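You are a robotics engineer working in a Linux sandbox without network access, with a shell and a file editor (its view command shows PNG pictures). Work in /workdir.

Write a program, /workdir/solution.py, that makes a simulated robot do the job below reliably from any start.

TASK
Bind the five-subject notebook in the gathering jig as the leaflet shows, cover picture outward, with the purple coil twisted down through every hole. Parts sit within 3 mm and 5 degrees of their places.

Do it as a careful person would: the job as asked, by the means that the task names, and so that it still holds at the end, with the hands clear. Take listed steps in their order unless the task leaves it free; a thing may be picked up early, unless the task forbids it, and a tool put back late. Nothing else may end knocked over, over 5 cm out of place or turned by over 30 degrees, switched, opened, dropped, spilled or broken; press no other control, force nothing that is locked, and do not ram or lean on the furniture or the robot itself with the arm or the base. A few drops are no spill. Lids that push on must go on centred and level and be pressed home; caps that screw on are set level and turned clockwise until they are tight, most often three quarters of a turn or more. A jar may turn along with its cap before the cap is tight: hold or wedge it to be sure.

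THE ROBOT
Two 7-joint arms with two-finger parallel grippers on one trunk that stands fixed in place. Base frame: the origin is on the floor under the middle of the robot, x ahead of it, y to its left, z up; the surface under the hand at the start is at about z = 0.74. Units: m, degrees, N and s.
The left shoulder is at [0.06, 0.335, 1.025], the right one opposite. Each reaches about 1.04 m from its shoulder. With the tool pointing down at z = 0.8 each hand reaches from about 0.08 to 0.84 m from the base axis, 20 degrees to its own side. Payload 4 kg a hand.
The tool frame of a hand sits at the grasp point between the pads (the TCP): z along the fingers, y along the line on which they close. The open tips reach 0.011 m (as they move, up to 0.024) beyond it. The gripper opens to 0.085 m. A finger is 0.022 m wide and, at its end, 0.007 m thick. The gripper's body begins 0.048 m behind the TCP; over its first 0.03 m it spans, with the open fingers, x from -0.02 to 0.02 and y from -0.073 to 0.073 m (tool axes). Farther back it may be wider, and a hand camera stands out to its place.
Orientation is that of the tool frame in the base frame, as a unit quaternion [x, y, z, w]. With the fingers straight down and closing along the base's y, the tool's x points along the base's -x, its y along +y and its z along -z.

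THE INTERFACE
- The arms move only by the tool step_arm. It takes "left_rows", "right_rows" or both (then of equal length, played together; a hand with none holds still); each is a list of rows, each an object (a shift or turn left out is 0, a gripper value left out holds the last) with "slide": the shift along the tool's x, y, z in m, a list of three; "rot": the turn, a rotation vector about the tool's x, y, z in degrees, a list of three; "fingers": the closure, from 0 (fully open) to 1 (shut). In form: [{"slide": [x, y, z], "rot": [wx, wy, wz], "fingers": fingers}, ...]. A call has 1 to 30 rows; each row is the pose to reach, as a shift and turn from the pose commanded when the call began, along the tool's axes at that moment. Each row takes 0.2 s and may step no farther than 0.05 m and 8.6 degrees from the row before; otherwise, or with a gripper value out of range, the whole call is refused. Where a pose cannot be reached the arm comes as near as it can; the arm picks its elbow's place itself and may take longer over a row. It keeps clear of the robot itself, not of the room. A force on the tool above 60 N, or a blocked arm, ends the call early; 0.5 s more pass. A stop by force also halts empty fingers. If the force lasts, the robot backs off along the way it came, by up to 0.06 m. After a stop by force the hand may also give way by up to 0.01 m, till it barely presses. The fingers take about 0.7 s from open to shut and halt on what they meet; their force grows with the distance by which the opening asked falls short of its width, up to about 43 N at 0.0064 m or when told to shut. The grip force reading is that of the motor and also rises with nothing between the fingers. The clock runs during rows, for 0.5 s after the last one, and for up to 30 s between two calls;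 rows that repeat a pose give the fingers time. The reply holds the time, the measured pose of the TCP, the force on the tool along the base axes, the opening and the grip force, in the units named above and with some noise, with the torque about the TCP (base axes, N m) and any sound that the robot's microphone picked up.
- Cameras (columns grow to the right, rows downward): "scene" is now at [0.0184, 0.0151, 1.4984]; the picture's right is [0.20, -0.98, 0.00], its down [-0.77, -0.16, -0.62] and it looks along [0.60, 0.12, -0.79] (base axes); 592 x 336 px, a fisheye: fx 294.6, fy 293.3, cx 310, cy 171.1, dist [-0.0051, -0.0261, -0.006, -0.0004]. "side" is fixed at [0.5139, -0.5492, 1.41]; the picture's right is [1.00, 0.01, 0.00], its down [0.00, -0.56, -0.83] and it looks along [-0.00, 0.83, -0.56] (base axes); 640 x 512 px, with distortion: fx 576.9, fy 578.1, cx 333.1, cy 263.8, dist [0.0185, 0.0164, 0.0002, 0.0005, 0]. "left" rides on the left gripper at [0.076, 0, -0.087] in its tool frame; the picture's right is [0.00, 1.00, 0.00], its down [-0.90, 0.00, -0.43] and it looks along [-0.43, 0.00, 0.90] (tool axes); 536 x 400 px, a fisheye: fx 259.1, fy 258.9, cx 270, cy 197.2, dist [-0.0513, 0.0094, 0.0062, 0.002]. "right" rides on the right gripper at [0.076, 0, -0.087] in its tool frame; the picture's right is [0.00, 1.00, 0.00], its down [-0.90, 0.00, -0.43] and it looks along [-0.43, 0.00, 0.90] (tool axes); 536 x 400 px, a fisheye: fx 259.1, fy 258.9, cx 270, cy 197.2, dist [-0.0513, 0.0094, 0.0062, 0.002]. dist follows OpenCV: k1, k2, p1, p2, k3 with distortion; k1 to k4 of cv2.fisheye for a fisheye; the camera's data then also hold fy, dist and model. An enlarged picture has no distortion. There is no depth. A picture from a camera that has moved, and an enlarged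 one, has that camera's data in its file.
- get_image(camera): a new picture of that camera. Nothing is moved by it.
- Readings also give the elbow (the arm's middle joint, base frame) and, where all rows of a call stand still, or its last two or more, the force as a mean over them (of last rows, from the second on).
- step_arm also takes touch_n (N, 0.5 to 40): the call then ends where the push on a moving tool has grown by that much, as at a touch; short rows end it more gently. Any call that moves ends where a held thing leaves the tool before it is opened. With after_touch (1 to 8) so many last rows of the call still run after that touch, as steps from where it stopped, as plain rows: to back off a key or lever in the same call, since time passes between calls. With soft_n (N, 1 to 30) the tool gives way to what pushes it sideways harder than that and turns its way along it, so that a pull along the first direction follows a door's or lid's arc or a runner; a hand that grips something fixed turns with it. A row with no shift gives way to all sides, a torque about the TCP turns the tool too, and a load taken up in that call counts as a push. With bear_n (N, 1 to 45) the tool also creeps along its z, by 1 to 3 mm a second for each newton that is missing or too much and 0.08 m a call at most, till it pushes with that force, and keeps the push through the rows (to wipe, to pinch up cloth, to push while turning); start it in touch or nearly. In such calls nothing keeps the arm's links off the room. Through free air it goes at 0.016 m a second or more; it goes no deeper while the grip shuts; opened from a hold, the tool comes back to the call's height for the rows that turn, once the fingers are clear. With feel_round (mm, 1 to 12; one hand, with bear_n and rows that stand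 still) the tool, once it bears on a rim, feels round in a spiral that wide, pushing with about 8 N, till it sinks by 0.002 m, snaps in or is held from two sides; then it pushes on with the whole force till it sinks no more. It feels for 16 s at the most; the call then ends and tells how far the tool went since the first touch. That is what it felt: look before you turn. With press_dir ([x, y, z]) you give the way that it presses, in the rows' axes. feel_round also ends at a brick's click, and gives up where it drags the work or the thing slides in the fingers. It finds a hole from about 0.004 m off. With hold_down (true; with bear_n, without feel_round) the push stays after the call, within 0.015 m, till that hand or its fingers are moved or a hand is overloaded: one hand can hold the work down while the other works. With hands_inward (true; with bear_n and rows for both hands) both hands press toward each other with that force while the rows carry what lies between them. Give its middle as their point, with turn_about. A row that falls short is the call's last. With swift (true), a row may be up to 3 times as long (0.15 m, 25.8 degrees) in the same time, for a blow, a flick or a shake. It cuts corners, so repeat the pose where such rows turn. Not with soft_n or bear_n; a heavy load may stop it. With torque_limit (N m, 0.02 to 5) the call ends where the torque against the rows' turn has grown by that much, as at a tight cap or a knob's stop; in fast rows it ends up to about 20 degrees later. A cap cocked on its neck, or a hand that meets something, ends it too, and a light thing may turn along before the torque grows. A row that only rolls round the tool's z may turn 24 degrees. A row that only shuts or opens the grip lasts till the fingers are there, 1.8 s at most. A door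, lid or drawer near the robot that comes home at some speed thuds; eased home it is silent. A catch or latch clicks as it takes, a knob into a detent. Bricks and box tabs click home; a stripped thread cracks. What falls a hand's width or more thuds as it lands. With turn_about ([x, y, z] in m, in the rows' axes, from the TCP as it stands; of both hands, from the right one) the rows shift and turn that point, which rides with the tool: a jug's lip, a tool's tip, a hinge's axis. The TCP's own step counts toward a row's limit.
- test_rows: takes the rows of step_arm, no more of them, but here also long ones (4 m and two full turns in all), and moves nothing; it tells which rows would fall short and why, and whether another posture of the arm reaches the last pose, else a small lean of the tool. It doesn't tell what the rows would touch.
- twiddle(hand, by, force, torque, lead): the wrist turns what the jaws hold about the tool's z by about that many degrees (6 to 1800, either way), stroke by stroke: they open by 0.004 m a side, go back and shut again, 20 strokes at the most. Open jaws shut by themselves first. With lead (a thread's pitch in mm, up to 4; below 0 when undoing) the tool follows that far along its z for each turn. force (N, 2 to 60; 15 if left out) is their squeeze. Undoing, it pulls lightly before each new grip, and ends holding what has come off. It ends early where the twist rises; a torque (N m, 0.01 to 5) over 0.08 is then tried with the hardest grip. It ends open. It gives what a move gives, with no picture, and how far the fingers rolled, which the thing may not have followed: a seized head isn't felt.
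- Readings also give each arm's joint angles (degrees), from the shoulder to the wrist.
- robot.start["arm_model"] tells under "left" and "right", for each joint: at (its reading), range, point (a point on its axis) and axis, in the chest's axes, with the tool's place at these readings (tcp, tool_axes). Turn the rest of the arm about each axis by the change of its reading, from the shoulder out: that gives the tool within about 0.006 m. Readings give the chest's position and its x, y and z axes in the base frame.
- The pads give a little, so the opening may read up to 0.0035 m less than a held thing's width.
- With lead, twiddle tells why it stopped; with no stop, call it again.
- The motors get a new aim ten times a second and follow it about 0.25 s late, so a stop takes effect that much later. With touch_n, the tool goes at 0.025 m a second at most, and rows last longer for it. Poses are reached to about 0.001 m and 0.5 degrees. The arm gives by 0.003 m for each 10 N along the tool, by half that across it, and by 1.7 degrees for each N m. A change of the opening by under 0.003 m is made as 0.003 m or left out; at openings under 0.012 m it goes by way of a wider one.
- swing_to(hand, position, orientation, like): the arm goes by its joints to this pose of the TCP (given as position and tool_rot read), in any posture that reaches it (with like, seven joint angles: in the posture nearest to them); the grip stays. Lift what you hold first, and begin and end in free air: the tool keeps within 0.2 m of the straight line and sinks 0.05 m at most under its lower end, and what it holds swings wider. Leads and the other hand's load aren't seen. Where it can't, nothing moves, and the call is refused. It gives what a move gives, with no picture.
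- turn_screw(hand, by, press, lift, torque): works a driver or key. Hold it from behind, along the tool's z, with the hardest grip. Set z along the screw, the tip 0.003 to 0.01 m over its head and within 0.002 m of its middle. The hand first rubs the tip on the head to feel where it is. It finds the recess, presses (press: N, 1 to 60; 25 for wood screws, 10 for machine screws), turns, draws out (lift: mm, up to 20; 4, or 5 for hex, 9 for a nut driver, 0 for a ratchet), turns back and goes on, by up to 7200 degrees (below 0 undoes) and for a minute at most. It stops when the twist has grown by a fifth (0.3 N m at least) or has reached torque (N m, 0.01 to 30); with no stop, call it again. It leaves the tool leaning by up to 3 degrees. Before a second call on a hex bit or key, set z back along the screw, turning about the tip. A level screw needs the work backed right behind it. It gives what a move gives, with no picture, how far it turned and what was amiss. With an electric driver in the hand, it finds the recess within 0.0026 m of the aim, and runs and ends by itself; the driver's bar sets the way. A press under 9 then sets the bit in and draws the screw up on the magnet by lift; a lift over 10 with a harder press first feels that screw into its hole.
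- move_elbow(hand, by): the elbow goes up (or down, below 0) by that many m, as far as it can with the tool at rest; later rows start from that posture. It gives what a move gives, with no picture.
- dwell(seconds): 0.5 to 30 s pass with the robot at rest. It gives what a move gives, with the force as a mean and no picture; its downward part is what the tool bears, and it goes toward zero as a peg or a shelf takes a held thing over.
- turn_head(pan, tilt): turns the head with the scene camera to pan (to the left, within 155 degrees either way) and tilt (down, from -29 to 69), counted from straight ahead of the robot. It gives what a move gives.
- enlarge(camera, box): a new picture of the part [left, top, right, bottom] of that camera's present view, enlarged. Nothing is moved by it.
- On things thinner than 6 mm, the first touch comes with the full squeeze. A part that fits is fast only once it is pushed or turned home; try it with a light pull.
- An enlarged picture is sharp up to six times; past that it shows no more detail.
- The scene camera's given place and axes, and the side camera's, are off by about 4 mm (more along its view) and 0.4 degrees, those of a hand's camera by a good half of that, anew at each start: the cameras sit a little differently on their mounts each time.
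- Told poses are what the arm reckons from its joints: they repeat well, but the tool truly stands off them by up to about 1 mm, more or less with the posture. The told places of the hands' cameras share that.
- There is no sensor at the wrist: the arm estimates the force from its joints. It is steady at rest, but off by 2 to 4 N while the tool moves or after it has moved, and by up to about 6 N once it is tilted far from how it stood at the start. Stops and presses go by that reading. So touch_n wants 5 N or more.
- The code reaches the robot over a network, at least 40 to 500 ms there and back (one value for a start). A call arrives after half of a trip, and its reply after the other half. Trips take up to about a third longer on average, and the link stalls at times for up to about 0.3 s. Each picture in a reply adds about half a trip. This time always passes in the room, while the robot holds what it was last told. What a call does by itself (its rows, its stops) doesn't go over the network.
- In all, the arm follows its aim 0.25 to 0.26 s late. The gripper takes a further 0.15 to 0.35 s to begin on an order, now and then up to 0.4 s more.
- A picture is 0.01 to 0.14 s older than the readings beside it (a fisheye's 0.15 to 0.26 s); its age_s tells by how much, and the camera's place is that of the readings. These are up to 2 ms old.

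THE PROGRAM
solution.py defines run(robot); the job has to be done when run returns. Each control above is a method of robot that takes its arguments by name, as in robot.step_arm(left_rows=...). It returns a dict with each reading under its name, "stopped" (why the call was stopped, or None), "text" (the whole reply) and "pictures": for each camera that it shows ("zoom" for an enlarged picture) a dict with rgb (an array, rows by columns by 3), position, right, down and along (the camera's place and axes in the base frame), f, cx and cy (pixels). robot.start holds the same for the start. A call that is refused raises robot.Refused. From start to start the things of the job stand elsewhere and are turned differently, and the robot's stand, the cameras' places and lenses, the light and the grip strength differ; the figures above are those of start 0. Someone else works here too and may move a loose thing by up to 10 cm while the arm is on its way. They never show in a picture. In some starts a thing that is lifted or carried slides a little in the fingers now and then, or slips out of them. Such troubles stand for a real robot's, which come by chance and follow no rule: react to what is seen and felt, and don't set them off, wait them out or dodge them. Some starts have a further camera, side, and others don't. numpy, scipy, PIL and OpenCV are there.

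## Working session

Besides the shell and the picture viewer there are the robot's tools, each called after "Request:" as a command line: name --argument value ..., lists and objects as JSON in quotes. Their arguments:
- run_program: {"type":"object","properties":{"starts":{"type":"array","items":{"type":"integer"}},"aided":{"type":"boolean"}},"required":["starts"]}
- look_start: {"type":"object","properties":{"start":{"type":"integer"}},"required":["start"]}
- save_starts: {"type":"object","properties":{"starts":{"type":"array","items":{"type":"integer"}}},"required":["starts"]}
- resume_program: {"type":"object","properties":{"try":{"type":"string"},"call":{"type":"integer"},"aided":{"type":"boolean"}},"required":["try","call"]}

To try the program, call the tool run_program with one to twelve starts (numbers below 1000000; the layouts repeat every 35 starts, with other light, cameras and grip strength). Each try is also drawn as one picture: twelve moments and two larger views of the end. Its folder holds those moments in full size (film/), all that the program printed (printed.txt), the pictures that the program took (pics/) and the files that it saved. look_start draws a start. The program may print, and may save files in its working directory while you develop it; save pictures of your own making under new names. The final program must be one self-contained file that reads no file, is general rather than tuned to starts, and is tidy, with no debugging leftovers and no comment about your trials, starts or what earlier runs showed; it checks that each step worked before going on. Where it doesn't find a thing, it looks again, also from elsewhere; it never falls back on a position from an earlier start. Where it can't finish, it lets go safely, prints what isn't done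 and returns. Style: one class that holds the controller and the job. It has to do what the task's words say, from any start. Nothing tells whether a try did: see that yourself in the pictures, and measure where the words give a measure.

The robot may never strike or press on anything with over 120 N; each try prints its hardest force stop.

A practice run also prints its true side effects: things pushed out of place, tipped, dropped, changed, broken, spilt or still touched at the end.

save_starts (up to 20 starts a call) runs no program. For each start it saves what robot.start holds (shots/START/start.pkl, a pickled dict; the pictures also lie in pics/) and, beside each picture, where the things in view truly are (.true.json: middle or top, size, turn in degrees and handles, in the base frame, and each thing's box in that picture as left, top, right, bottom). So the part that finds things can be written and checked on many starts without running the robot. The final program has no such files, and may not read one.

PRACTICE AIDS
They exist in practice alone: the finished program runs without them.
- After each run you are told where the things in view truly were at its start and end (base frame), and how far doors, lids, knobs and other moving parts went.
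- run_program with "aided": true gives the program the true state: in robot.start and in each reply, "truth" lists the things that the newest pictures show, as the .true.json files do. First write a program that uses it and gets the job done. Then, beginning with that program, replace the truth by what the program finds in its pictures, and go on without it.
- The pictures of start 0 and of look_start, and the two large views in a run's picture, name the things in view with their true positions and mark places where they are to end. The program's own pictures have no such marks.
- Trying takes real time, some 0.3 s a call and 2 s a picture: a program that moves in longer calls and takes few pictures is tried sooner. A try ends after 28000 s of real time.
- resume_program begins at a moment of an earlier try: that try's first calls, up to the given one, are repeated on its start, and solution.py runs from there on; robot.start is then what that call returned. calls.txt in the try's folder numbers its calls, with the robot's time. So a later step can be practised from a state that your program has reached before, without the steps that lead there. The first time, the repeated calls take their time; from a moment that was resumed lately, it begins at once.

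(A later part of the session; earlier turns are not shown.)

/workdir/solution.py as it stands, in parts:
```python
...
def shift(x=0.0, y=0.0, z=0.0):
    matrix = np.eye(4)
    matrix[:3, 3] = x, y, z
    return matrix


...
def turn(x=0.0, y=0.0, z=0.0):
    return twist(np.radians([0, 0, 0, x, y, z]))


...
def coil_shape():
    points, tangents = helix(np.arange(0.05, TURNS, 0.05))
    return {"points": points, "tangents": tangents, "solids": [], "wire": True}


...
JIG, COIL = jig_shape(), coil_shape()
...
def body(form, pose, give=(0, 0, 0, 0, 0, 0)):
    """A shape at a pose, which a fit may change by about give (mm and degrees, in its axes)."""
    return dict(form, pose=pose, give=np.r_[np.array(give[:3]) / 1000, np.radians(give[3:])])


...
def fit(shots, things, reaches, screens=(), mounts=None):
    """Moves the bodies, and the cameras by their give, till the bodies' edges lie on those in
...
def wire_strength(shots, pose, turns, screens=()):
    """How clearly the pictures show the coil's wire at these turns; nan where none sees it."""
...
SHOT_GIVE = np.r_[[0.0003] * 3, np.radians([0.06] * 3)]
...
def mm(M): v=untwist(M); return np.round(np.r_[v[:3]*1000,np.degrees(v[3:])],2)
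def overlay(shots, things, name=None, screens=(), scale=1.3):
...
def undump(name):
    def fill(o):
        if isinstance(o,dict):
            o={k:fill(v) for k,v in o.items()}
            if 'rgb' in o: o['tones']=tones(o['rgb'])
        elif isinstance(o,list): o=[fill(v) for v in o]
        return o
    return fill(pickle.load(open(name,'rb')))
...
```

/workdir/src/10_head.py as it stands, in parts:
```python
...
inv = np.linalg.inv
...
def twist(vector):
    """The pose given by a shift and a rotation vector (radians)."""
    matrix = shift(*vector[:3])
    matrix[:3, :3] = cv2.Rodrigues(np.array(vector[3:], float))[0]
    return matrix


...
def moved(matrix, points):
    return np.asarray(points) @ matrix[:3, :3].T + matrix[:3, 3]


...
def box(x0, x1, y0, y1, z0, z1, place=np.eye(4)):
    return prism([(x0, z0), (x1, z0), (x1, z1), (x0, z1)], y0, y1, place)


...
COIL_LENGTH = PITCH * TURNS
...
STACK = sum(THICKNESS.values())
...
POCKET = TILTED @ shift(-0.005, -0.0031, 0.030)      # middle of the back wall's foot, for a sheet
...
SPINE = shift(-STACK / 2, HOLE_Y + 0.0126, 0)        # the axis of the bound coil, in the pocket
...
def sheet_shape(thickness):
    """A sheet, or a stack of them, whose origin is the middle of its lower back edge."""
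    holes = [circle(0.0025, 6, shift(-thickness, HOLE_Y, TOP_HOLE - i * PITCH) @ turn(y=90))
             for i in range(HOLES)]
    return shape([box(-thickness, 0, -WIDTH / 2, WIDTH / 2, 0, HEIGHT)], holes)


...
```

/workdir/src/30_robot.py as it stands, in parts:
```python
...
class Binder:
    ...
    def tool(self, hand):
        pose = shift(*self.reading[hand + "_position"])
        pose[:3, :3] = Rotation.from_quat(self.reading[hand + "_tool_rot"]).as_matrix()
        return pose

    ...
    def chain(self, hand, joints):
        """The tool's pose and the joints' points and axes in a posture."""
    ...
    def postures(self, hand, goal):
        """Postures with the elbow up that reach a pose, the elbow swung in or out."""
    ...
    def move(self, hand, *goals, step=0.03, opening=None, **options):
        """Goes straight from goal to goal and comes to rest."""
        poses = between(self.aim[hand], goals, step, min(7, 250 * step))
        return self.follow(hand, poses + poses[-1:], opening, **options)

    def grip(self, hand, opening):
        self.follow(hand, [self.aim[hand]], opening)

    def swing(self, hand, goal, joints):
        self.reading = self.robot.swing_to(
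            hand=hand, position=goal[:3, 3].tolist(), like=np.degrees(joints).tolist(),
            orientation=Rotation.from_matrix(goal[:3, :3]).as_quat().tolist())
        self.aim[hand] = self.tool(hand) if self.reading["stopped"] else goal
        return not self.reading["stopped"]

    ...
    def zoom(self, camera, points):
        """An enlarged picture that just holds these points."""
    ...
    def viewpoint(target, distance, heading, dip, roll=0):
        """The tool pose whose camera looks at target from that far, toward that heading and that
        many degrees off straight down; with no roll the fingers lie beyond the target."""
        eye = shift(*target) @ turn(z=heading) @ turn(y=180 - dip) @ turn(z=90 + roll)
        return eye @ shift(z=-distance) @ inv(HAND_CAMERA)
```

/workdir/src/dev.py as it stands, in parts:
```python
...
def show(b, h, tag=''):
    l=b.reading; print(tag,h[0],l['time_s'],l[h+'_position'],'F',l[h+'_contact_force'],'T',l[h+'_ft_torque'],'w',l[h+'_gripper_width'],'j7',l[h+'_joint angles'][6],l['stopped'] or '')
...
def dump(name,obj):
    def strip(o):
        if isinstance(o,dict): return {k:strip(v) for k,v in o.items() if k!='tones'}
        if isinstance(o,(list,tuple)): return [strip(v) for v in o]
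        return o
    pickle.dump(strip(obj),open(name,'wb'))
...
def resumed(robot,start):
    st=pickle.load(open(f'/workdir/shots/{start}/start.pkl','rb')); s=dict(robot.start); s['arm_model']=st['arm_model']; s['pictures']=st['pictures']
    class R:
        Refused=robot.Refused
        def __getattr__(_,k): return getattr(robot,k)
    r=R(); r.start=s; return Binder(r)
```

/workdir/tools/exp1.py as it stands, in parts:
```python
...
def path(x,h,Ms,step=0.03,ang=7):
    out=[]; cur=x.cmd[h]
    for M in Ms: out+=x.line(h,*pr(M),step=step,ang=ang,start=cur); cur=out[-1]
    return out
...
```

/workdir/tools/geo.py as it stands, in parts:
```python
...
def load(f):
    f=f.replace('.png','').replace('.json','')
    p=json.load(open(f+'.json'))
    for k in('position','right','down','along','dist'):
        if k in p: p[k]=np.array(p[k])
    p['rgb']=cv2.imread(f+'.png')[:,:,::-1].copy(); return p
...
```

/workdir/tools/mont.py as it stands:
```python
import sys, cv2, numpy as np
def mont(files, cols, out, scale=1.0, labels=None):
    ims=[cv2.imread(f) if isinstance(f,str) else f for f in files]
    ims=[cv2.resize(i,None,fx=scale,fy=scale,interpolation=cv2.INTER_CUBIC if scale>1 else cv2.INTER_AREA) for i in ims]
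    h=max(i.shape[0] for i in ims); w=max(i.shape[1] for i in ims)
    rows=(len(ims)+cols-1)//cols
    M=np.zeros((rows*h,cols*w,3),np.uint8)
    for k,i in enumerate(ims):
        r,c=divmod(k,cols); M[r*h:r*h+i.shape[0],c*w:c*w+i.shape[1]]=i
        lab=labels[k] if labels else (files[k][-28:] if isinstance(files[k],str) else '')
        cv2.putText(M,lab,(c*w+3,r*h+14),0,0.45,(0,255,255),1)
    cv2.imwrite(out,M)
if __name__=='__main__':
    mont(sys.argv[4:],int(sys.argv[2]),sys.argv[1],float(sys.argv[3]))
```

```bash
cd /workdir; ls runs/007_start6; tail -5 runs/007_start6/calls.txt; cat runs/007_start6/printed.txt; cat tools/t7.py; cat tools/t6.py; cat tools/exp1.py; cat tools/run1.py
```

```text
calls.txt
d1.pkl
film
film.png
pics
printed.txt
solution.py
138 325.6 s enlarge
139 328.1 s swing_to
140 329.3 s step_arm
141 329.7 s enlarge
142 342.6 s swing_to
left 0 [0.4625 0.219  0.9972] 5
left 0 [0.48   0.1652 1.0048] 3
left -90 [0.5584 0.2746 1.005 ] 5
left 90 [0.5584 0.1278 1.0114] 5
right 90 [0.5584 0.0921 0.997 ] 5
right 45 [0.462  0.0957 0.9739] 5
right 90 [0.5584 0.0558 0.9739] 5
right 30 [0.4653 0.1025 0.9792] 5
import sys; sys.path.insert(0,'/workdir'); sys.path.insert(0,'/workdir/tools')
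from solution import *
import time
d=undump('/workdir/runs/007_start6/d1.pkl'); shots=d['shots']
J=shift(.5584,.1921,.74)
def both(J):
    s=sheet_shape(STACK); return s
# jig and stack as one body
def join(a,b,M):
    return dict(points=np.r_[a['points'],moved(M,b['points'])],tangents=np.r_[a['tangents'],b['tangents']@M[:3,:3].T],faces=np.r_[a['faces'],b['faces']@M[:3,:3].T],solids=a['solids']+[p@inv(M) for p in b['solids']],wire=False)
F=join(JIG,sheet_shape(STACK),POCKET)
out=[]
for cam in('left','right','scene'):
    t=time.time()
    S=[s for s in shots if s['camera']==cam]
    j=body(F,J,(10,10,1,.1,.1,2) if cam!='scene' else (0,)*6)
    m=fit(S,[j],[8,6,4,3,2,1.2,.8,.6],mounts={cam:MOUNT_GIVE*(2 if cam=='scene' else 1)})
    print(cam,mm(j['pose']),mm(m[cam]),j['support'],time.time()-t)
    j['give']*=0
    st=body(sheet_shape(STACK),j['pose']@POCKET,(2,2,2,1,1,1)); jj=body(JIG,j['pose'])
    fit(S,[jj,st],[1.2,.8,.6]); print('   stack in pocket',mm(inv(j['pose']@POCKET)@st['pose']),st['support'],jj['support'])
    out+=[overlay([s],[jj,st],scale=1) for s in S[:3:2]]
    if cam=='left': ML=m[cam]
from mont import mont
mont(out,3,'/workdir/v/a.png')
np.save('/workdir/tools/ml6.npy',ML)
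from fit import *
from mont import mont
xs=np.load('jigfit.npy')
def purple(rgb):
    f=np.log(rgb.astype(np.float32)+12); return np.clip(np.minimum(f[...,2]-f[...,1]-0.1,2*(f[...,0]-f[...,1])+0.15),0,None)
def helix(x,t):
    P=np.stack([x[6]*np.cos(t+x[5]),x[6]*np.sin(t+x[5]),x[7]*t/2/np.pi],1)
    return P@Rot.from_rotvec([x[3],x[4],0]).as_matrix().T+x[:3]
fs=['004_start0/pics/0%02d_zoom'%k for k in(7,9,12,15,17)]+['002_start0/pics/009_zoom']
pics=[adj(load('../runs/'+f),xs[c:c+6]) for f,c in zip(fs,[4]*5+[16])]
maps=[np.minimum(purple(p['rgb']),.5) for p in pics]
t=np.linspace(0.3,17*2*np.pi,900)
def cost(x,M):
    P=helix(x,t); return -sum(map_coordinates(m,project(p,P).T[::-1],order=1).mean() for p,m in zip(pics,M))
from scipy.optimize import minimize
best=None
sc=np.array([.001,.001,.001,.01,.01,.3,.0005,.00005])
for ph in np.arange(0,6.28,.8):
  for pitch in(.0093,.0095,.0097):
    x=np.array([.506,.369,.752,0,.03,ph,.014,pitch])
    for s in(3,1):
        M=[cv2.GaussianBlur(m,(0,0),s) for m in maps]
        r=minimize(lambda d:cost(x+d*sc,M),np.zeros(8),method='BFGS',options=dict(eps=.02,maxiter=25)); x=x+r.x*sc
    if best is None or r.fun<best[0]: best=r.fun,x
print(best[0],(best[1]*1000).round(3)); x=best[1]
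ims=[]
for i in(1,2,5):
    p=pics[i]; im=cv2.resize(p['rgb'][:,:,::-1],None,fx=1.5,fy=1.5); tt=np.arange(-8,19*24)*np.pi/12
    for k,(u,v) in zip(range(-8,999),(project(p,helix(x,tt))+.5)*1.5-.5):
        cv2.circle(im,(int(u+.5),int(v+.5)),1,(0,255,255),-1)
        if k%6==0 and(k<20 or k>16.5*24) and i!=5: cv2.putText(im,'%.2f'%(k/24),(int(u),int(v)),0,.45,(0,255,0),1)
    ims.append(im[:,200:650])
mont(ims,3,'../v/a.png')
def Rx(a): return Rot.from_euler('x',a,degrees=True).as_matrix()
def Ry(a): return Rot.from_euler('y',a,degrees=True).as_matrix()
def Rz(a): return Rot.from_euler('z',a,degrees=True).as_matrix()
def T(p=(0,0,0),R=np.eye(3)):
    M=np.eye(4); M[:3,:3]=R; M[:3,3]=p; return M
def pr(M): return M[:3,3].copy(),M[:3,:3].copy()
D0=np.diag([-1.,1,-1])
def grasp(th,side,depth=0.012):
    t=np.radians(th); z=-np.array([0,np.sin(t),np.cos(t)]); xx=side*np.array([0,np.cos(t),-np.sin(t)])
    return T(np.array([0,0,0.148-depth])-0.024*z,np.stack([xx,np.cross(z,xx),z],1))
def path(x,h,Ms,step=0.03,ang=7):
    out=[]; cur=x.cmd[h]
    for M in Ms: out+=x.line(h,*pr(M),step=step,ang=ang,start=cur); cur=out[-1]
    return out
def clo(w): return float(np.clip(1-w/0.085,0,1))
def swing(x,h,M,like):
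    t=x.last['time_s']
    x.last=x.r.swing_to(hand=h,position=M[:3,3].tolist(),orientation=Rot.from_matrix(M[:3,:3]).as_quat().tolist(),like=list(like)); x.cmd[h]=pr(M); x.show(h,'swing %.1f'%(x.last['time_s']-t))
def postures(k,M,j7):
    out=[]
    p,R=pr(M); S=k.pt[1]; W=p-0.3095*R[:,2]; az=np.degrees(np.arctan2(W[1]-S[1],W[0]-S[0]))*np.sign(k.ax[0][2])
    for sw in(0,-25,25,-50,50):
      for j7 in(-120,0,120):
        q=np.radians([az,35,0,65,0,70,j7]); p0,R0,_,_=k.fk(q); rv=Rot.from_matrix(R0.T@R).as_rotvec()
        if np.linalg.norm(rv)>1.6: continue
        q[2]=np.radians(sw); p0,R0,_,_=k.fk(q); rv=Rot.from_matrix(R0.T@R).as_rotvec()
        for t in np.linspace(0,1,8): q=k.step(q,p0+(p-p0)*t,R0@Rot.from_rotvec(rv*t).as_matrix(),it=4,lam=1e-3)
        q=k.step(q,p,R); q[6]=(q[6]+np.pi)%(2*np.pi)-np.pi
        if np.linalg.norm(k.fk(q)[0]-p)<1e-3: out.append(q); break
    return out
def simulate(k,q,Ms,wall):
    m=1e9; cur=k.fk(q)[:2]
    for M in Ms:
        p,R=pr(M); p0,R0=cur; rv=Rot.from_matrix(R0.T@R).as_rotvec(); n=int(max(np.linalg.norm(p-p0)/.04,np.linalg.norm(rv)/.15))+1
        for t in np.arange(1,n+1)/n:
            q=k.step(q,p0+(p-p0)*t,R0@Rot.from_rotvec(rv*t).as_matrix(),it=3); P=k.fk(q)[2]
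            m=min(m,np.min(np.r_[q-k.lim[:,0],k.lim[:,1]-q])*0.15,wall-0.065-P[3][1],wall-0.05-P[5][1])
        cur=p,R
    return m
TH=dict(back=.002,cover=.002)
def stack(x,robot,JIG):
    K={h:Kin(robot.start,h) for h in('left','right')}
    tr=robot.start['truth']; sh=[t for t in tr if t['size'][:2]==[0.105,0.148]]
    L=sorted([t for t in sh if t['centre'][1]>JIG[1]],key=lambda t:t['centre'][0]); Rr=sorted([t for t in sh if t['centre'][1]<JIG[1]],key=lambda t:t['centre'][0])
    order=[('back',Rr[1]),('green',L[2]),('blue',Rr[3]),('pink',L[0]),('yellow',Rr[0]),('white',Rr[2]),('cover',L[1])]
    PK=T([JIG[0],JIG[1],.74],Ry(10))@T([-.005,-.0556+.0525,.030])
    park={'left':T([.33,.27,1.10],Rz(90)@D0),'right':T([.36,-.28,1.10],Rz(-90)@D0)}
    for h in park: swing(x,h,park[h],np.degrees(postures(K[h],park[h],0)[0]))
    used=0;prev=None
    for i,(name,t) in enumerate(order):
        S=T(t['centre'],Rz(t['yaw']+90)@Ry(10))@T([0,0,-.074]); tk=TH.get(name,.0023)
        best=[]
        for h in K:
          for th in(0,15,-15,30,-30,45,-45):
            for side in(1,-1):
              if side*th>20: continue
              for f0,f2 in((3,15),(6,30),(6,45)):
                G=grasp(th,side); g=S@T(R=Ry(-f0))
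                n=-used-tk/2-0.0007; rel=0.012+0.011*abs(np.sin(np.radians(th)))+0.003
                pre=S@T([-.003,0,.04],Ry(-f0-8))@T([0.02,0,0])
                W=[S@T([-.02,0,.10],Ry(-f0-f2/2)),S@T([0,0,.03],Ry(-f0)),g,S@T([0,0,.018],Ry(-f0)),S@T([-.002,0,.06],Ry(-f0-f2/4)),S@T([-.02,0,.185],Ry(-f2)),
                   PK@T([-.04,.003,.175],Ry(-f2)),PK@T([n-.004,.003,.085],Ry(-f2/4)),PK@T([n,.002,.066],Ry(-2)),PK@T([n,.002,.04],Ry(-.5)),PK@T([n,.002,rel]),PK@T([n,-.0005,rel]),PK@T([n-.01,0,rel+.04],Ry(-5))]
                W=[w@G for w in W]
                d=max(np.linalg.norm(w[:3,3]-0.3095*w[:3,2]-K[h].pt[1]) for w in W)
                if d<0.725: best.append((abs(th)/45*.02+f2/45*.01+max(0,d-.69),h,th,side,f0,f2,W,d))
        best.sort(key=lambda b:b[0]); ch=None
        for b in best:
            c=[(simulate(K[b[1]],q,b[6],JIG[1]+.355),q) for q in postures(K[b[1]],b[6][0],0)]
            c=[z for z in c if z[0]>0.02]
            if c: ch=b; q=c[0][1]; break
        _,h,th,side,f0,f2,W,d=ch; print('##',name,h,th,side,f0,f2,round(d,3),np.round(np.degrees(q)))
        if prev and prev!=h: swing(x,prev,park[prev],np.degrees(postures(K[prev],park[prev],0)[0]))
        prev=h
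        swing(x,h,W[0],np.degrees(q))
        x.play(h,path(x,h,W[1:2]),clo(.04)); x.play(h,path(x,h,W[2:3],.015)); x.show(h,'at')
        x.grip(h,1.0); x.show(h,'shut')
        x.play(h,path(x,h,W[3:4],.006)+x.line(h,*pr(W[4]),step=.015,start=pr(W[3]))); x.show(h,'lift')
        x.play(h,path(x,h,W[5:9])); x.show(h,'entry')
        if i in(0,3,6): x.zoom('scene',PK[:3,3]+[0,0,.12],.26)
        x.play(h,path(x,h,W[9:11],.006)+[pr(W[11])]*2); x.show(h,'in')
        x.grip(h,clo(.016)); x.play(h,path(x,h,W[12:]))
        print([(u['name'],u['centre'],u['yaw'],u['tilt']) for u in x.r.get_image(camera='scene')['truth'] if abs(u['centre'][1]-JIG[1])<.06 and u['size'][1]==.148])
        used+=tk
    swing(x,prev,park[prev],np.degrees(postures(K[prev],park[prev],0)[0]))
    x.zoom('scene',PK[:3,3]+[0,0,.08],.2); x.zoom('side',PK[:3,3]+[0,0,.08],.2)
JIG=(0.5584,0.1921)
PK=T([JIG[0],JIG[1],.74],Ry(10))@T([-.005,-.0556+.0525,.030])
def tr(x): print([(u['name'][:5],u['centre'],u['yaw'],u['tilt']) for u in x.last['truth'] if abs(u['centre'][1]-JIG[1])<.09 and u['size'][1] in(.148,.171)])
def run(robot):
    x=X(robot); h='left'; K=Kin(pickle.load(open('/workdir/shots/6/start.pkl','rb')) if 'arm_model' not in robot.start else robot.start,h)
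    a=np.radians(40); z=-np.array([0,np.sin(a),np.cos(a)]); xx=np.array([1.,0,0]); R=np.stack([xx,np.cross(z,xx),z],1)
    def pose(gap,u=.055):
        corner=np.array([-.0078,.0525+gap,u])
        return PK@T(corner-0.024*z+0.007*np.array([0,np.cos(a),-np.sin(a)]),R)
    M=pose(.02,.19)
    swing(x,h,M,np.degrees(postures(K,M,0)[0])); x.grip(h,1)
    x.play(h,path(x,h,[pose(.016)],.02)); x.zoom('scene',PK[:3,3]+[0,0.03,.08],.2)
    for g in(.003,.002,.0015,.001,.0005,0,-.0005,-.001):
        x.play(h,path(x,h,[pose(g)],.002)+[pr(pose(g))]*3); x.show(h,str(g)); print('   dev',np.round((x.meas(h)[0]-x.cmd[h][0])*1000,2))
        if g<.002: x.last=robot.get_image(camera='scene')|{k:v for k,v in x.last.items() if k not in('truth','pictures')}; print([u['centre'][1] for u in x.last['truth'] if abs(u['centre'][1]-JIG[1])<.06 and u['size'][1]==.148])
    x.zoom('scene',PK[:3,3]+[0,0.03,.08],.2); x.zoom('side',PK[:3,3]+[0,0.03,.1],.3)
    x.play(h,path(x,h,[pose(.016)],.005));x.play(h,path(x,h,[M],.02)); x.zoom('scene',PK[:3,3]+[0,0.03,.08],.2)
```

```bash
cd /workdir; cat > v/show_cs.py <<'E'
import pickle,cv2,numpy as np
d=pickle.load(open('runs/007_start6/d1.pkl','rb'))
ims=[np.ascontiguousarray(s['rgb'][:,:,::-1]) for s in d['cs']]
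print([i.shape for i in ims])
cv2.imwrite('v/a.png',cv2.resize(np.concatenate(ims,1),None,fx=1.5,fy=1.5,interpolation=cv2.INTER_CUBIC))
E
python3 v/show_cs.py; cat shots/6/pics/*scene*.true.json | head -c 3000
```

```text
[(536, 536, 3), (536, 536, 3)]
{"time_s": 0.0, "things": [{"name": "back board", "centre": [0.565, -0.041, 0.829], "size": [0.105, 0.148, 0.002], "yaw": -82.0, "tilt": 80, "foot_top_z": [0.756, 0.902], "box": [331, 226, 371, 263]}, {"name": "punched section", "centre": [0.619, 0.389, 0.829], "size": [0.105, 0.148, 0.002], "yaw": -81.0, "tilt": 80, "foot_top_z": [0.756, 0.902], "box": [198, 198, 235, 232]}, {"name": "punched section", "centre": [0.688, -0.024, 0.829], "size": [0.105, 0.148, 0.002], "yaw": -82.0, "tilt": 80, "foot_top_z": [0.756, 0.902], "box": [329, 196, 364, 232]}, {"name": "punched section", "centre": [0.497, 0.369, 0.829], "size": [0.105, 0.148, 0.002], "yaw": -81.0, "tilt": 80, "foot_top_z": [0.756, 0.902], "box": [189, 226, 231, 263]}, {"name": "punched section", "centre": [0.504, -0.05, 0.829], "size": [0.105, 0.148, 0.002], "yaw": -82.0, "tilt": 80, "foot_top_z": [0.756, 0.902], "box": [332, 244, 374, 279]}, {"name": "punched section", "centre": [0.627, -0.032, 0.829], "size": [0.105, 0.148, 0.002], "yaw": -82.0, "tilt": 80, "foot_top_z": [0.756, 0.902], "box": [330, 211, 361, 246]}, {"name": "front cover", "centre": [0.559, 0.379, 0.829], "size": [0.105, 0.148, 0.002], "yaw": -81.0, "tilt": 80, "foot_top_z": [0.756, 0.902], "box": [194, 212, 233, 247]}, {"name": "short binding coil", "centre": [0.422, 0.357, 0.837], "size": [0.03, 0.171, 0.03], "yaw": -81.0, "tilt": 92, "foot_top_z": [0.751, 0.923], "box": [191, 245, 217, 285]}, {"name": "collating rack", "centre": [0.518, 0.372, 0.78], "size": [0.12, 0.25, 0.08], "yaw": -81.0,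 "tilt": 0, "foot_top_z": [0.74, 0.82], "box": [187, 221, 244, 293]}, {"name": "sample board", "centre": [0.463, -0.178, 0.755], "size": [0.052, 0.125, 0.002], "yaw": -90.0, "tilt": 0, "foot_top_z": [0.754, 0.756], "box": [380, 272, 404, 312]}, {"name": "collating rack", "centre": [0.586, -0.038, 0.77], "size": [0.12, 0.25, 0.06], "yaw": -82.0, "tilt": 0, "foot_top_z": [0.74, 0.8], "box": [325, 221, 372, 292]}, {"name": "sample board", "centre": [0.463, -0.26, 0.755], "size": [0.052, 0.125, 0.002], "yaw": -90.0, "tilt": 0, "foot_top_z": [0.754, 0.756], "box": [405, 272, 432, 313]}, {"name": "sample board", "centre": [0.619, -0.178, 0.755], "size": [0.052, 0.125, 0.002], "yaw": -91.0, "tilt": 0, "foot_top_z": [0.754, 0.756], "box": [381, 234, 399, 268]}, {"name": "drying rack", "centre": [0.541, -0.26, 0.747], "size": [0.24, 0.25, 0.014], "yaw": -90.0, "tilt": 0, "foot_top_z": [0.74, 0.754], "box": [372, 235, 463, 317]}, {"name": "sample board", "centre": [0.619, -0.26, 0.755], "size": [0.052, 0.125, 0.002], "yaw": -89.0, "tilt": 0, "foot_top_z": [0.754, 0.756], "box": [402, 235, 425, 269]}, {"name": "sample board", "centre": [0.463, -0.342, 0.755], "size": [0.052, 0.125, 0.002], "yaw": -91.0, "tilt": 0, "foot_top_z": [0.754, 0.756], "box": [428, 272, 458, 314]}]}
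```

View /workdir/v/a.png

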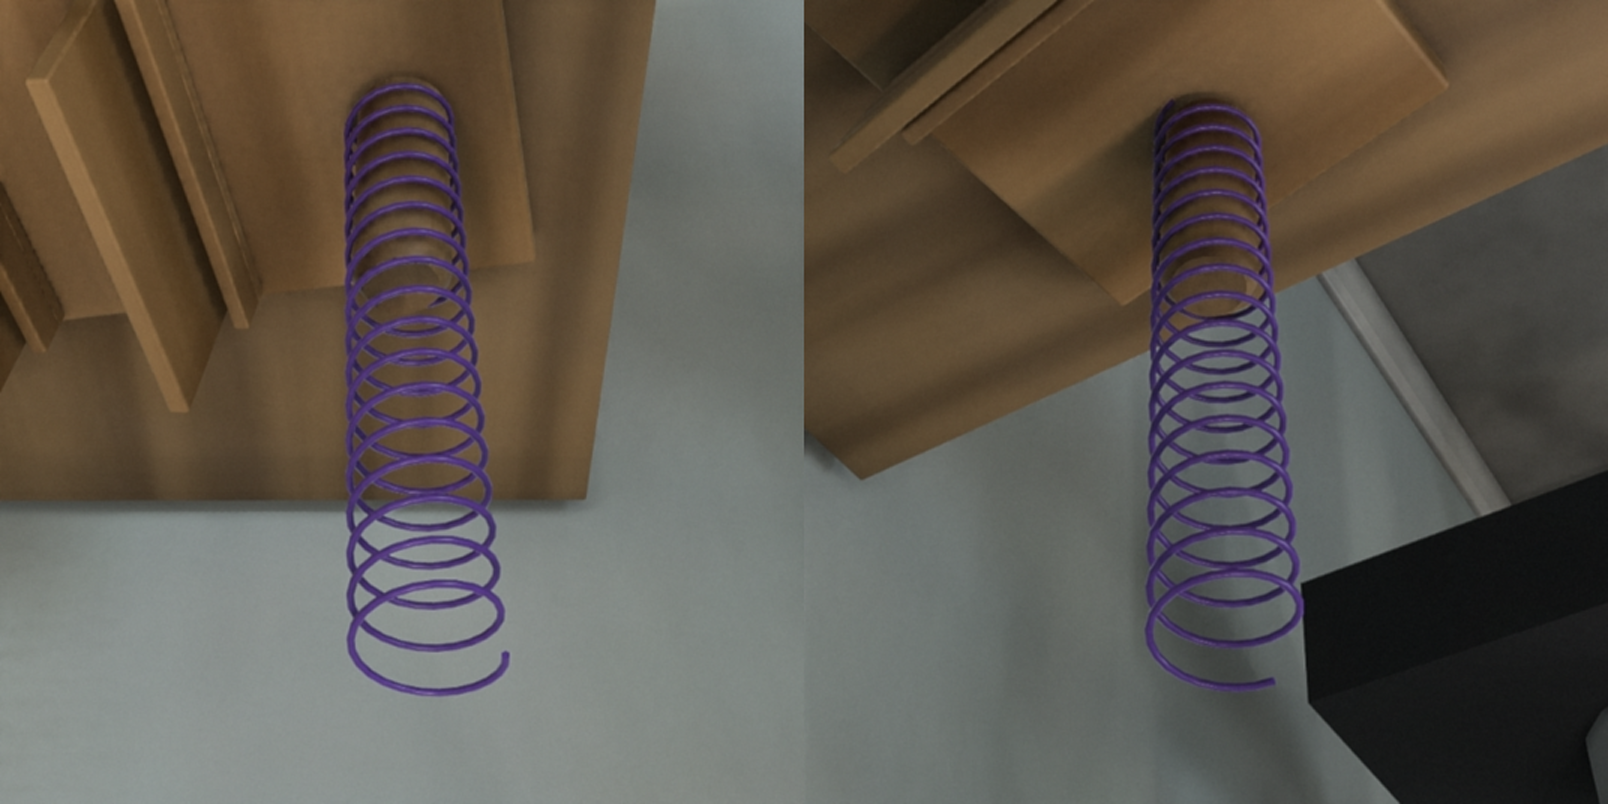

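```bash
cd /workdir; cat > tools/t8.py <<'E'
import sys; sys.path.insert(0,'/workdir'); sys.path.insert(0,'/workdir/tools')
from solution import *
import solution as S
import time
d=undump('/workdir/runs/007_start6/d1.pkl'); ML=np.load('/workdir/tools/ml6.npy')
def shots(): return [dict(s,eye=s['eye']@ML,give=SHOT_GIVE) for s in d['cs']]
best=None
for ph in range(0,360,45):
    cs=shots(); c=body(COIL,shift(.422,.357,.7527)@turn(z=ph),(5,5,1,3,3,30)); t=time.time()
    fit(cs,[c],[5,4,3,2,1.5,1]); print(ph,mm(c['pose']),c['support'],time.time()-t)
    if best is None or c['support']>best[0]['support']: best=c,cs
c,cs=best
c['give']=body(COIL,c['pose'],(5,5,10,3,3,30))['give']
fit(cs,[c],[1.5,1,.8,.6]); print(mm(c['pose']),c['support'])
overlay(cs,[c],'/workdir/v/a.png',scale=1.5)
tt=np.arange(-.5,1,.05); print(np.c_[tt,wire_strength(cs,c['pose'],tt)].T)
tt=np.arange(17,18.5,.04); print(np.c_[tt,wire_strength(cs,c['pose'],tt)].T)
P0,R0=S.PITCH,S.COIL_RADIUS
for p in(.0096,.00963,.00966,.0097,.00973,.00976):
  for r in (.0137,.01385,.014,.01415):
    S.PITCH,S.COIL_RADIUS=p,r; cc=body(S.coil_shape(),c['pose'],(5,5,10,3,3,30)); cs=shots(); fit(cs,[cc],[1.5,1,.8,.6]); print(p,r,round(cc['support'],3),np.nanmean(wire_strength(cs,cc['pose'],np.arange(1,17,.02))).round(4),mm(cc['pose']))
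E
python3 tools/t8.py
```

```text
0 [424.08 356.74 752.79   0.38  -2.16   4.19] 0.8538681948424068 0.03216123580932617
45 [424.05 356.77 753.46  -0.24  -2.25  35.85] 0.8452722063037249 0.030375242233276367
90 [424.02 356.74 754.14  -0.91  -2.21  67.21] 0.8524355300859598 0.03220176696777344
135 [423.98 356.64 754.85  -1.62  -1.99  98.88] 0.8438395415472779 0.02934098243713379
180 [421.35 359.07 753.8    2.1   -2.62 149.67] 0.25501432664756446 0.03007030487060547
225 [424.31 356.52 750.58   2.13  -1.3  -99.29] 0.832378223495702 0.03584647178649902
270 [424.19 356.61 751.35   1.51  -1.72 -61.13] 0.83810888252149 0.031786441802978516
315 [424.14 356.73 751.94   1.02  -1.98 -32.96] 0.8524355300859598 0.02837681770324707
[424.12 356.73 752.86   0.25  -2.19   7.43] 0.8696275071633238
[[-0.5    -0.45   -0.4    -0.35   -0.3    -0.25   -0.2    -0.15   -0.1    -0.05   -0.      0.05    0.1     0.15    0.2     0.25    0.3     0.35    0.4     0.45
   0.5     0.55    0.6     0.65    0.7     0.75    0.8     0.85    0.9     0.95  ]
 [-0.0664 -0.0129 -0.0144  0.0054 -0.0514 -0.0107 -0.0039  0.0087 -0.0022 -0.0562  0.2391  0.202   0.1042  0.0381  0.1104 -0.037   0.0971 -0.1    -0.0573  0.15
   0.2438  0.18    0.2959  0.4     0.4     0.4     0.4     0.3933  0.3663  0.3906]]
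[[17.     17.04   17.08   17.12   17.16   17.2    17.24   17.28   17.32   17.36   17.4    17.44   17.48   17.52   17.56   17.6    17.64   17.68   17.72   17.76
  17.8    17.84   17.88   17.92   17.96   18.     18.04   18.08   18.12   18.16   18.2    18.24   18.28   18.32   18.36   18.4    18.44   18.48  ]
 [ 0.4     0.4     0.4     0.4     0.4     0.4     0.4     0.4     0.4     0.4     0.4     0.4     0.4     0.233  -0.0011  0.0976 -0.047   0.0026  0.0022  0.0265
   0.1933 -0.0048 -0.0671 -0.0206 -0.0482  0.0464 -0.0073  0.0854  0.0045 -0.0032 -0.0063  0.0004  0.0024  0.0013  0.0015 -0.002   0.0004 -0.0032]]
0.0096 0.0137 0.861 0.3349 [424.43 355.98 754.42  -0.12  -2.24  20.  ]
0.0096 0.01385 0.868 0.3367 [424.43 356.11 754.15   0.17  -2.22   8.59]
0.0096 0.014 0.809 0.3342 [424.47 355.99 753.95   0.22  -2.23   2.75]
0.0096 0.01415 0.851 0.325 [424.46 356.14 754.05   0.16  -2.25   8.31]
0.00963 0.0137 0.861 0.3346 [424.26 356.33 753.75  -0.07  -2.22  20.59]
0.00963 0.01385 0.868 0.3369 [424.25 356.46 753.35   0.25  -2.2    6.08]
0.00963 0.014 0.874 0.335 [424.27 356.48 753.27   0.23  -2.23   6.73]
0.00963 0.01415 0.673 0.3272 [424.28 356.45 752.97   0.4   -2.19  -3.83]
0.00966 0.0137 0.867 0.3329 [424.1  356.64 752.32   0.48  -2.13  -6.33]
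0.00966 0.01385 0.87 0.3366 [424.05 356.85 752.6    0.31  -2.17   5.82]
0.00966 0.014 0.802 0.3355 [424.1  356.71 752.52   0.38  -2.16   0.33]
0.00966 0.01415 0.871 0.3295 [424.05 356.93 752.61   0.2   -2.21  11.32]
0.0097 0.0137 0.862 0.3323 [423.88 357.15 752.18   0.03  -2.16  21.66]
0.0097 0.01385 0.868 0.336 [423.79 357.36 751.61   0.39  -2.13   5.2 ]
0.0097 0.014 0.872 0.3356 [423.77 357.45 751.61   0.31  -2.16   9.43]
0.0097 0.01415 0.865 0.3305 [423.75 357.4  751.82   0.21  -2.18  15.28]
0.00973 0.0137 0.858 0.3317 [423.67 357.63 751.8   -0.17  -2.17  36.72]
0.00973 0.01385 0.867 0.3353 [423.61 357.72 750.89   0.46  -2.1    4.34]
0.00973 0.014 0.874 0.3355 [423.57 357.81 750.95   0.32  -2.14  11.2 ]
0.00973 0.01415 0.86 0.3311 [423.55 357.73 751.17   0.24  -2.15  16.41]
0.00976 0.0137 0.858 0.3285 [423.6  357.79 750.91   0.17  -2.11  21.36]
0.00976 0.01385 0.868 0.3343 [423.55 357.74 750.83   0.19  -2.1   19.03]
0.00976 0.014 0.868 0.3356 [423.38 358.15 750.27   0.36  -2.11  11.92]
0.00976 0.01415 0.864 0.3325 [423.37 358.2  750.28   0.32  -2.13  14.12]
```

View /workdir/v/a.png

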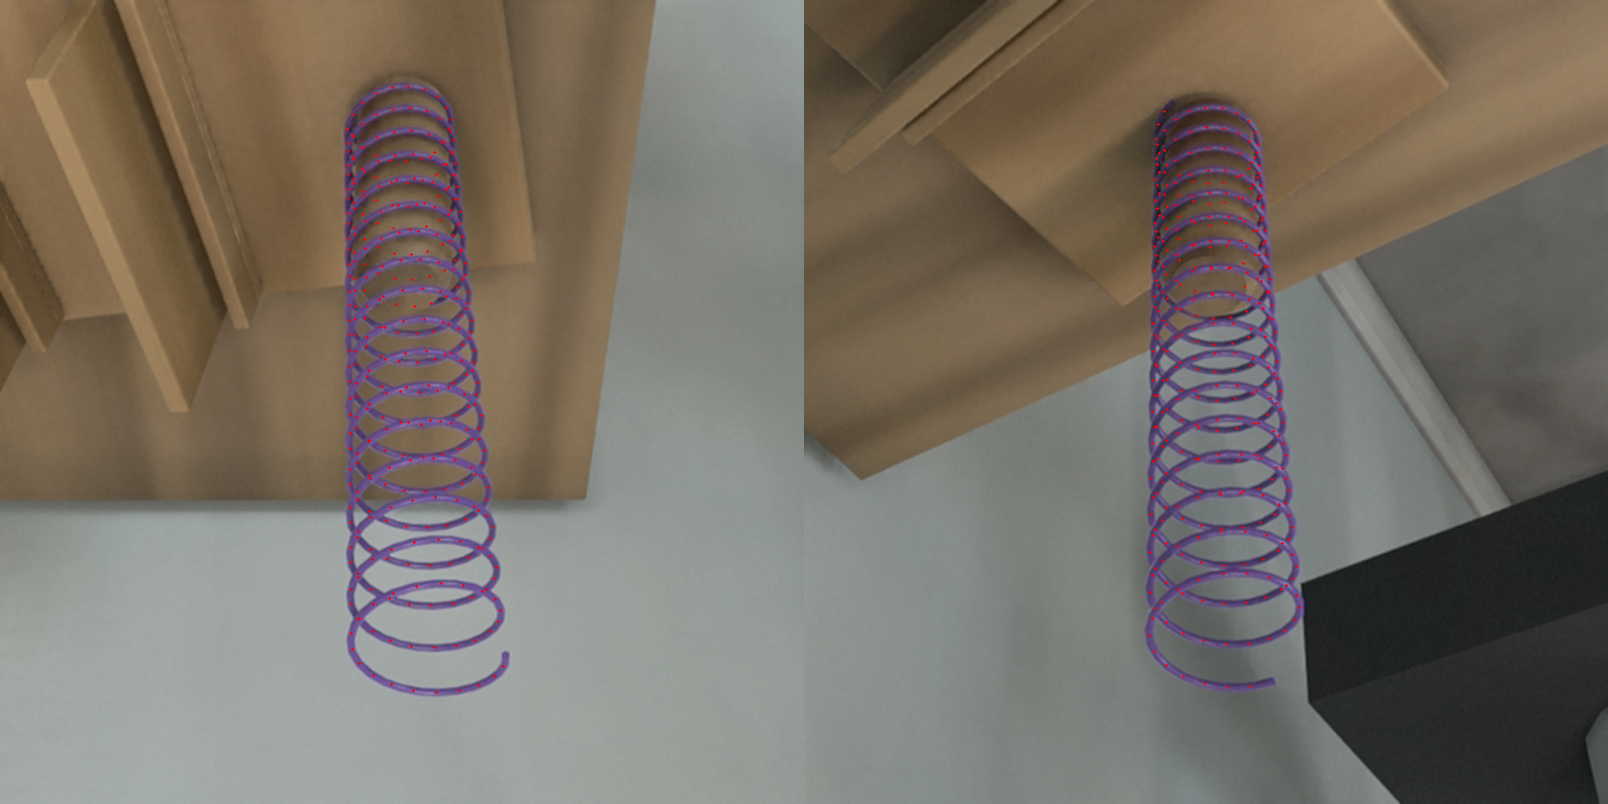

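```bash
cd /workdir; python3 -c "
import pickle
s=pickle.load(open('shots/6/start.pkl','rb'))
for h in('left','right'):
  for k,v in s['arm_model'][h].items(): print(h,k,v)
"; ls start0/pics pics runs/00*/pics | head -80
```

```text
left at [-11.12, 20.05, -30.83, 85.7, 10.33, 77.2, 159.52]
left range [[-175.0, 175.0], [-126.0, 126.0], [-175.0, 175.0], [2.0, 145.0], [-175.0, 175.0], [-117.0, 117.0], [-175.0, 175.0]]
left point [[0.06, 0.33, -0.1284], [0.059, 0.3353, 0.0], [0.1285, 0.3554, 0.1976], [0.1973, 0.3634, 0.3964], [0.3857, 0.2863, 0.351], [0.4823, 0.2499, 0.3273], [0.4819, 0.2497, 0.1599]]
left axis [[0.0, 0.0, -1.0], [-0.1929, 0.9812, 0.0], [0.3364, 0.0661, 0.9394], [0.3068, 0.9354, -0.1757], [0.913, -0.3414, -0.2232], [0.35, 0.9367, -0.0009], [-0.0019, -0.0002, -1.0]]
left slides [False, False, False, False, False, False, False]
left tcp [0.4817, 0.2497, 0.0178]
left tool_axes [[-1.0, 0.0002, 0.0019], [0.0002, 1.0, -0.0002], [-0.0019, -0.0002, -1.0]]
right at [12.73, 21.92, -26.87, 78.43, 9.83, 81.96, 140.71]
right range [[-175.0, 175.0], [-126.0, 126.0], [-175.0, 175.0], [2.0, 145.0], [-175.0, 175.0], [-117.0, 117.0], [-175.0, 175.0]]
right point [[0.06, -0.33, -0.1284], [0.0612, -0.3352, 0.0], [0.1392, -0.3242, 0.1952], [0.2119, -0.3019, 0.3914], [0.3678, -0.1662, 0.3633], [0.4488, -0.0997, 0.3484], [0.4487, -0.0996, 0.181]]
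right axis [[0.0, 0.0, 1.0], [-0.2204, 0.9754, 0.0], [-0.3641, -0.0823, -0.9277], [-0.6056, 0.7777, 0.1687], [-0.7662, -0.6271, 0.1401], [-0.6334, 0.7739, -0.0003], [0.0, 0.0004, 1.0]]
right slides [False, False, False, False, False, False, False]
right tcp [0.4487, -0.0997, 0.0389]
right tool_axes [[-1.0, -0.0001, 0.0], [-0.0001, 1.0, -0.0004], [0.0, -0.0004, -1.0]]
pics:

runs/002_start0/pics:
000_left.json
000_left.png
000_right.json
000_right.png
000_scene.json
000_scene.png
000_side.json
000_side.png
005_scene.json
005_scene.png
006_zoom.json
006_zoom.png
007_zoom.json
007_zoom.png
008_zoom.json
008_zoom.png
009_zoom.json
009_zoom.png

runs/003_start0/pics:
000_left.json
000_left.png
000_right.json
000_right.png
000_scene.json
000_scene.png
000_side.json
000_side.png
003_left.json
003_left.png
004_zoom.json
004_zoom.png
006_left.json
006_left.png
007_zoom.json
007_zoom.png
008_left.json
008_left.png
009_zoom.json
009_zoom.png
010_left.json
010_left.png
011_zoom.json
011_zoom.png
014_left.json
014_left.png
015_zoom.json
015_zoom.png
017_left.json
017_left.png
018_zoom.json
018_zoom.png
021_left.json
021_left.png
022_zoom.json
022_zoom.png
026_left.json
026_left.png
028_zoom.json
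028_zoom.png
030_left.json
030_left.png
031_zoom.json
031_zoom.png

runs/004_start0/pics:
000_left.json
000_left.png
000_right.json
000_right.png
000_scene.json
000_scene.png
000_side.json
000_side.png
006_left.json
006_left.png
007_zoom.json
```

```bash
cd /workdir; cat >> src/dev.py <<'E'
def join(a,b,M):
    return dict(points=np.r_[a['points'],moved(M,b['points'])],tangents=np.r_[a['tangents'],b['tangents']@M[:3,:3].T],faces=np.r_[a['faces'],b['faces']@M[:3,:3].T],solids=a['solids']+[p@inv(M) for p in b['solids']],wire=False)
def b6(robot):
    b=resumed(robot,6); b.mount['left']=np.load('/workdir/tools/ml6.npy'); b.mount['right']=twist(np.r_[np.array([-.74,1.6,-1.29])/1000,np.radians([-.05,.12,.22])])
    b.mount['scene']=twist(np.r_[np.array([4.5,-2.25,3.1])/1000,np.radians([.06,.04,-.3])])
    b.jig=shift(.5565,.1915,.7402); return b
def truth(r): print('   T',[(u['name'][:5],u['centre'],u['yaw'],u['tilt']) for u in r['truth'] if u['size'][1] in(.148,.171)])
E
cat > src/x2.py <<'E'
def run(robot):
    b=b6(robot); h='left'
    C=shift(.42412,.35673,.75286)@turn(.25,-2.19,7.43)
    G=shift(z=COIL_LENGTH-.012)@turn(z=170)@turn(x=180)
    M=C@shift(z=.06)@G; q=b.postures(h,M)[0]; print(np.degrees(q)); q[6]=np.radians(170); 
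    M=b.chain(h,q)[0]; G=shift(z=COIL_LENGTH-.012)@(inv(C@shift(z=COIL_LENGTH-.012+.06))@M); G[:3,3]=0,0,COIL_LENGTH-.012
    b.swing(h,M,q); b.grip(h,.05); show(b,h)
    b.move(h,C@G,step=.015); show(b,h)
    for w in(.034,.030,.027,.024):
        b.grip(h,w); show(b,h,'w%.3f'%w); print(b.reading['left_gripper_force'])
    b.move(h,C@shift(z=.02)@G,step=.005); show(b,h,'lift')
    b.move(h,C@shift(z=.10)@G,step=.015); show(b,h,'lift')
    S=b.jig@POCKET@SPINE
    b.move(h,shift(z=.19)@C@G); 
    T=S@shift(z=.17)@turn(z=-20)
    q=b.postures(h,T@G)[0]; print(np.degrees(q))
    if q[6]>0: print('wrap')
    b.swing(h,T@G,q); b.move(h,T@G); show(b,h,'over')
    s=[b.zoom(h,moved(S,box(-.03,.03,-.03,.03,.13,.30)))]
    B=moved(S,box(-.02,.02,-.06,.02,.09,.25))
    for hd,dip,roll in((90,70,180),(35,70,180)):
        M=b.viewpoint(moved(S,(0,0,.17)),.25,hd,dip,roll); qs=b.postures('right',M); print(M[:3,3],np.degrees(qs))
        b.swing('right',M,qs[0]); b.grip('right',.085); s.append(b.zoom('right',B))
    s.append(b.zoom('scene',B))
    dump('d.pkl',dict(s=s,G=G,tool=b.tool(h),aim=b.aim[h]))
    overlay(s,[body(COIL,T),body(sheet_shape(STACK),b.jig@POCKET)],'o.png',scale=1)
E
cd src; cat 10_head.py 20_vision.py 30_robot.py dev.py x2.py > ../solution.py
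```

```text
(no output)
```

Request:
resume_program --try "runs/007_start6" --call 142 --aided true

```text
start 6: the program ran to its end; ended at 405 s after 20 calls; force stops 0; side effects: nb coil is still touched; picture: runs/008_start6/film.png
truly, at the start (base frame, m): back board middle [0.565, -0.041, 0.829], turned -82.0 degrees; punched section middle [0.619, 0.389, 0.829], turned -81.0 degrees; punched section middle [0.688, -0.024, 0.829], turned -82.0 degrees; punched section middle [0.497, 0.369, 0.829], turned -81.0 degrees; punched section middle [0.504, -0.05, 0.829], turned -82.0 degrees; punched section middle [0.627, -0.032, 0.829], turned -82.0 degrees; front cover middle [0.559, 0.379, 0.829], turned -81.0 degrees; short binding coil middle [0.422, 0.357, 0.837], turned -81.0 degrees; collating rack middle [0.518, 0.372, 0.78], turned -81.0 degrees; sample board middle [0.463, -0.178, 0.755], turned -90.0 degrees; collating rack middle [0.586, -0.038, 0.77], turned -82.0 degrees; sample board middle [0.463, -0.26, 0.755], turned -90.0 degrees; sample board middle [0.619, -0.178, 0.755], turned -91.0 degrees; drying rack middle [0.541, -0.26, 0.747], turned -90.0 degrees; sample board middle [0.619, -0.26, 0.755], turned -89.0 degrees; sample board middle [0.463, -0.342, 0.755], turned -91.0 degrees
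truly, at the end (base frame, m): back board middle [0.57, 0.195, 0.843], turned -90.0 degrees; punched section middle [0.568, 0.194, 0.843], turned -90.0 degrees; punched section middle [0.566, 0.193, 0.844], turned -90.0 degrees; punched section middle [0.563, 0.192, 0.844], turned -90.0 degrees; punched section middle [0.561, 0.192, 0.845], turned -90.0 degrees; punched section middle [0.559, 0.19, 0.845], turned -90.0 degrees; front cover middle [0.556, 0.19, 0.845], turned -90.0 degrees; short binding coil middle [0.594, 0.246, 1.022], turned -108.0 degrees; collating rack middle [0.518, 0.372, 0.78], turned -81.0 degrees; collating rack middle [0.586, -0.038, 0.77], turned -82.0 degrees; leaflet middle [0.854, 0.163, 0.873], turned -97.0 degrees; sample board middle [0.463, -0.178, 0.755], turned -90.0 degrees; sample board middle [0.619, -0.178, 0.755], turned -91.0 degrees
[  -4.7948   10.224    -0.8209  110.3745    0.4524   57.2088 -173.683 ]
 l 349.7 [0.416, 0.3551, 0.9696] F [1.3, -0.3, 0.4] T [-0.11, 0.03, 0.44] w 0.0499 j7 169.4 
 l 351.8 [0.4177, 0.3554, 0.9095] F [0.6, -1.7, -0.4] T [0.27, -0.07, 0.46] w 0.0499 j7 168.7 
w0.034 l 353.3 [0.4178, 0.3554, 0.9097] F [0.6, -1.8, -0.3] T [0.27, -0.06, 0.45] w 0.0339 j7 168.7 
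0.1
w0.030 l 354.9 [0.4178, 0.3554, 0.9097] F [0.7, -1.7, -0.3] T [0.27, -0.05, 0.46] w 0.0299 j7 168.7 
0.1
w0.027 l 356.6 [0.4178, 0.3554, 0.9098] F [0.6, -1.8, -0.2] T [0.27, -0.06, 0.46] w 0.0296 j7 168.7 
13.0
w0.024 l 358.1 [0.4178, 0.3554, 0.9098] F [0.8, -1.8, -0.3] T [0.27, -0.06, 0.46] w 0.0296 j7 168.7 
29.1
lift l 360.0 [0.4174, 0.3553, 0.9297] F [0.1, 0.2, -2.0] T [-0.05, -0.18, 0.33] w 0.0296 j7 168.8 
lift l 362.3 [0.4145, 0.3546, 1.01] F [0.7, -0.6, 0.4] T [0.17, -0.01, -0.12] w 0.0296 j7 169.3 
[   7.9535   45.7903    0.3656   29.3667   -1.7541  114.7413 -174.592 ]
over l 383.8 [0.6061, 0.2451, 1.0937] F [1.7, 0.7, -0.8] T [0.05, 0.27, 0.09] w 0.0296 j7 -173.9 
[0.5786 0.1047 0.9576] [[-19.7554 110.4491 -99.5144  84.4088  22.5667  28.2343  85.7365]
 [-17.3556  86.59   -64.3537  84.4804 125.5291 -39.1597 -37.428 ]
 [-20.1871  96.5443 -79.1612  84.4449 -27.8312  29.714  124.6972]
 [ 19.4715  65.1838   9.9719  86.1499  69.5271 -95.0702 -30.3931]
 [-20.5378  99.8013 -83.8338  84.4194 -16.8207  27.9417 116.3775]]
[0.4631 0.1648 0.9576] [[  78.6941   60.4054   19.1128  123.1306  -34.1343  -87.9762  -14.8732]
 [ 115.113   116.2341   95.5308  124.2503   -5.8733  -40.7593 -112.3455]
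 [  26.8447   80.1159  -54.9773  121.2691    1.2634 -112.1652   54.4518]
 [ 115.1372  111.1719   90.7714  124.2572  -11.9131  -42.0708 -102.2896]
 [  23.4042   86.2653  -62.1252  121.165     7.5764 -111.627    64.5697]]
```

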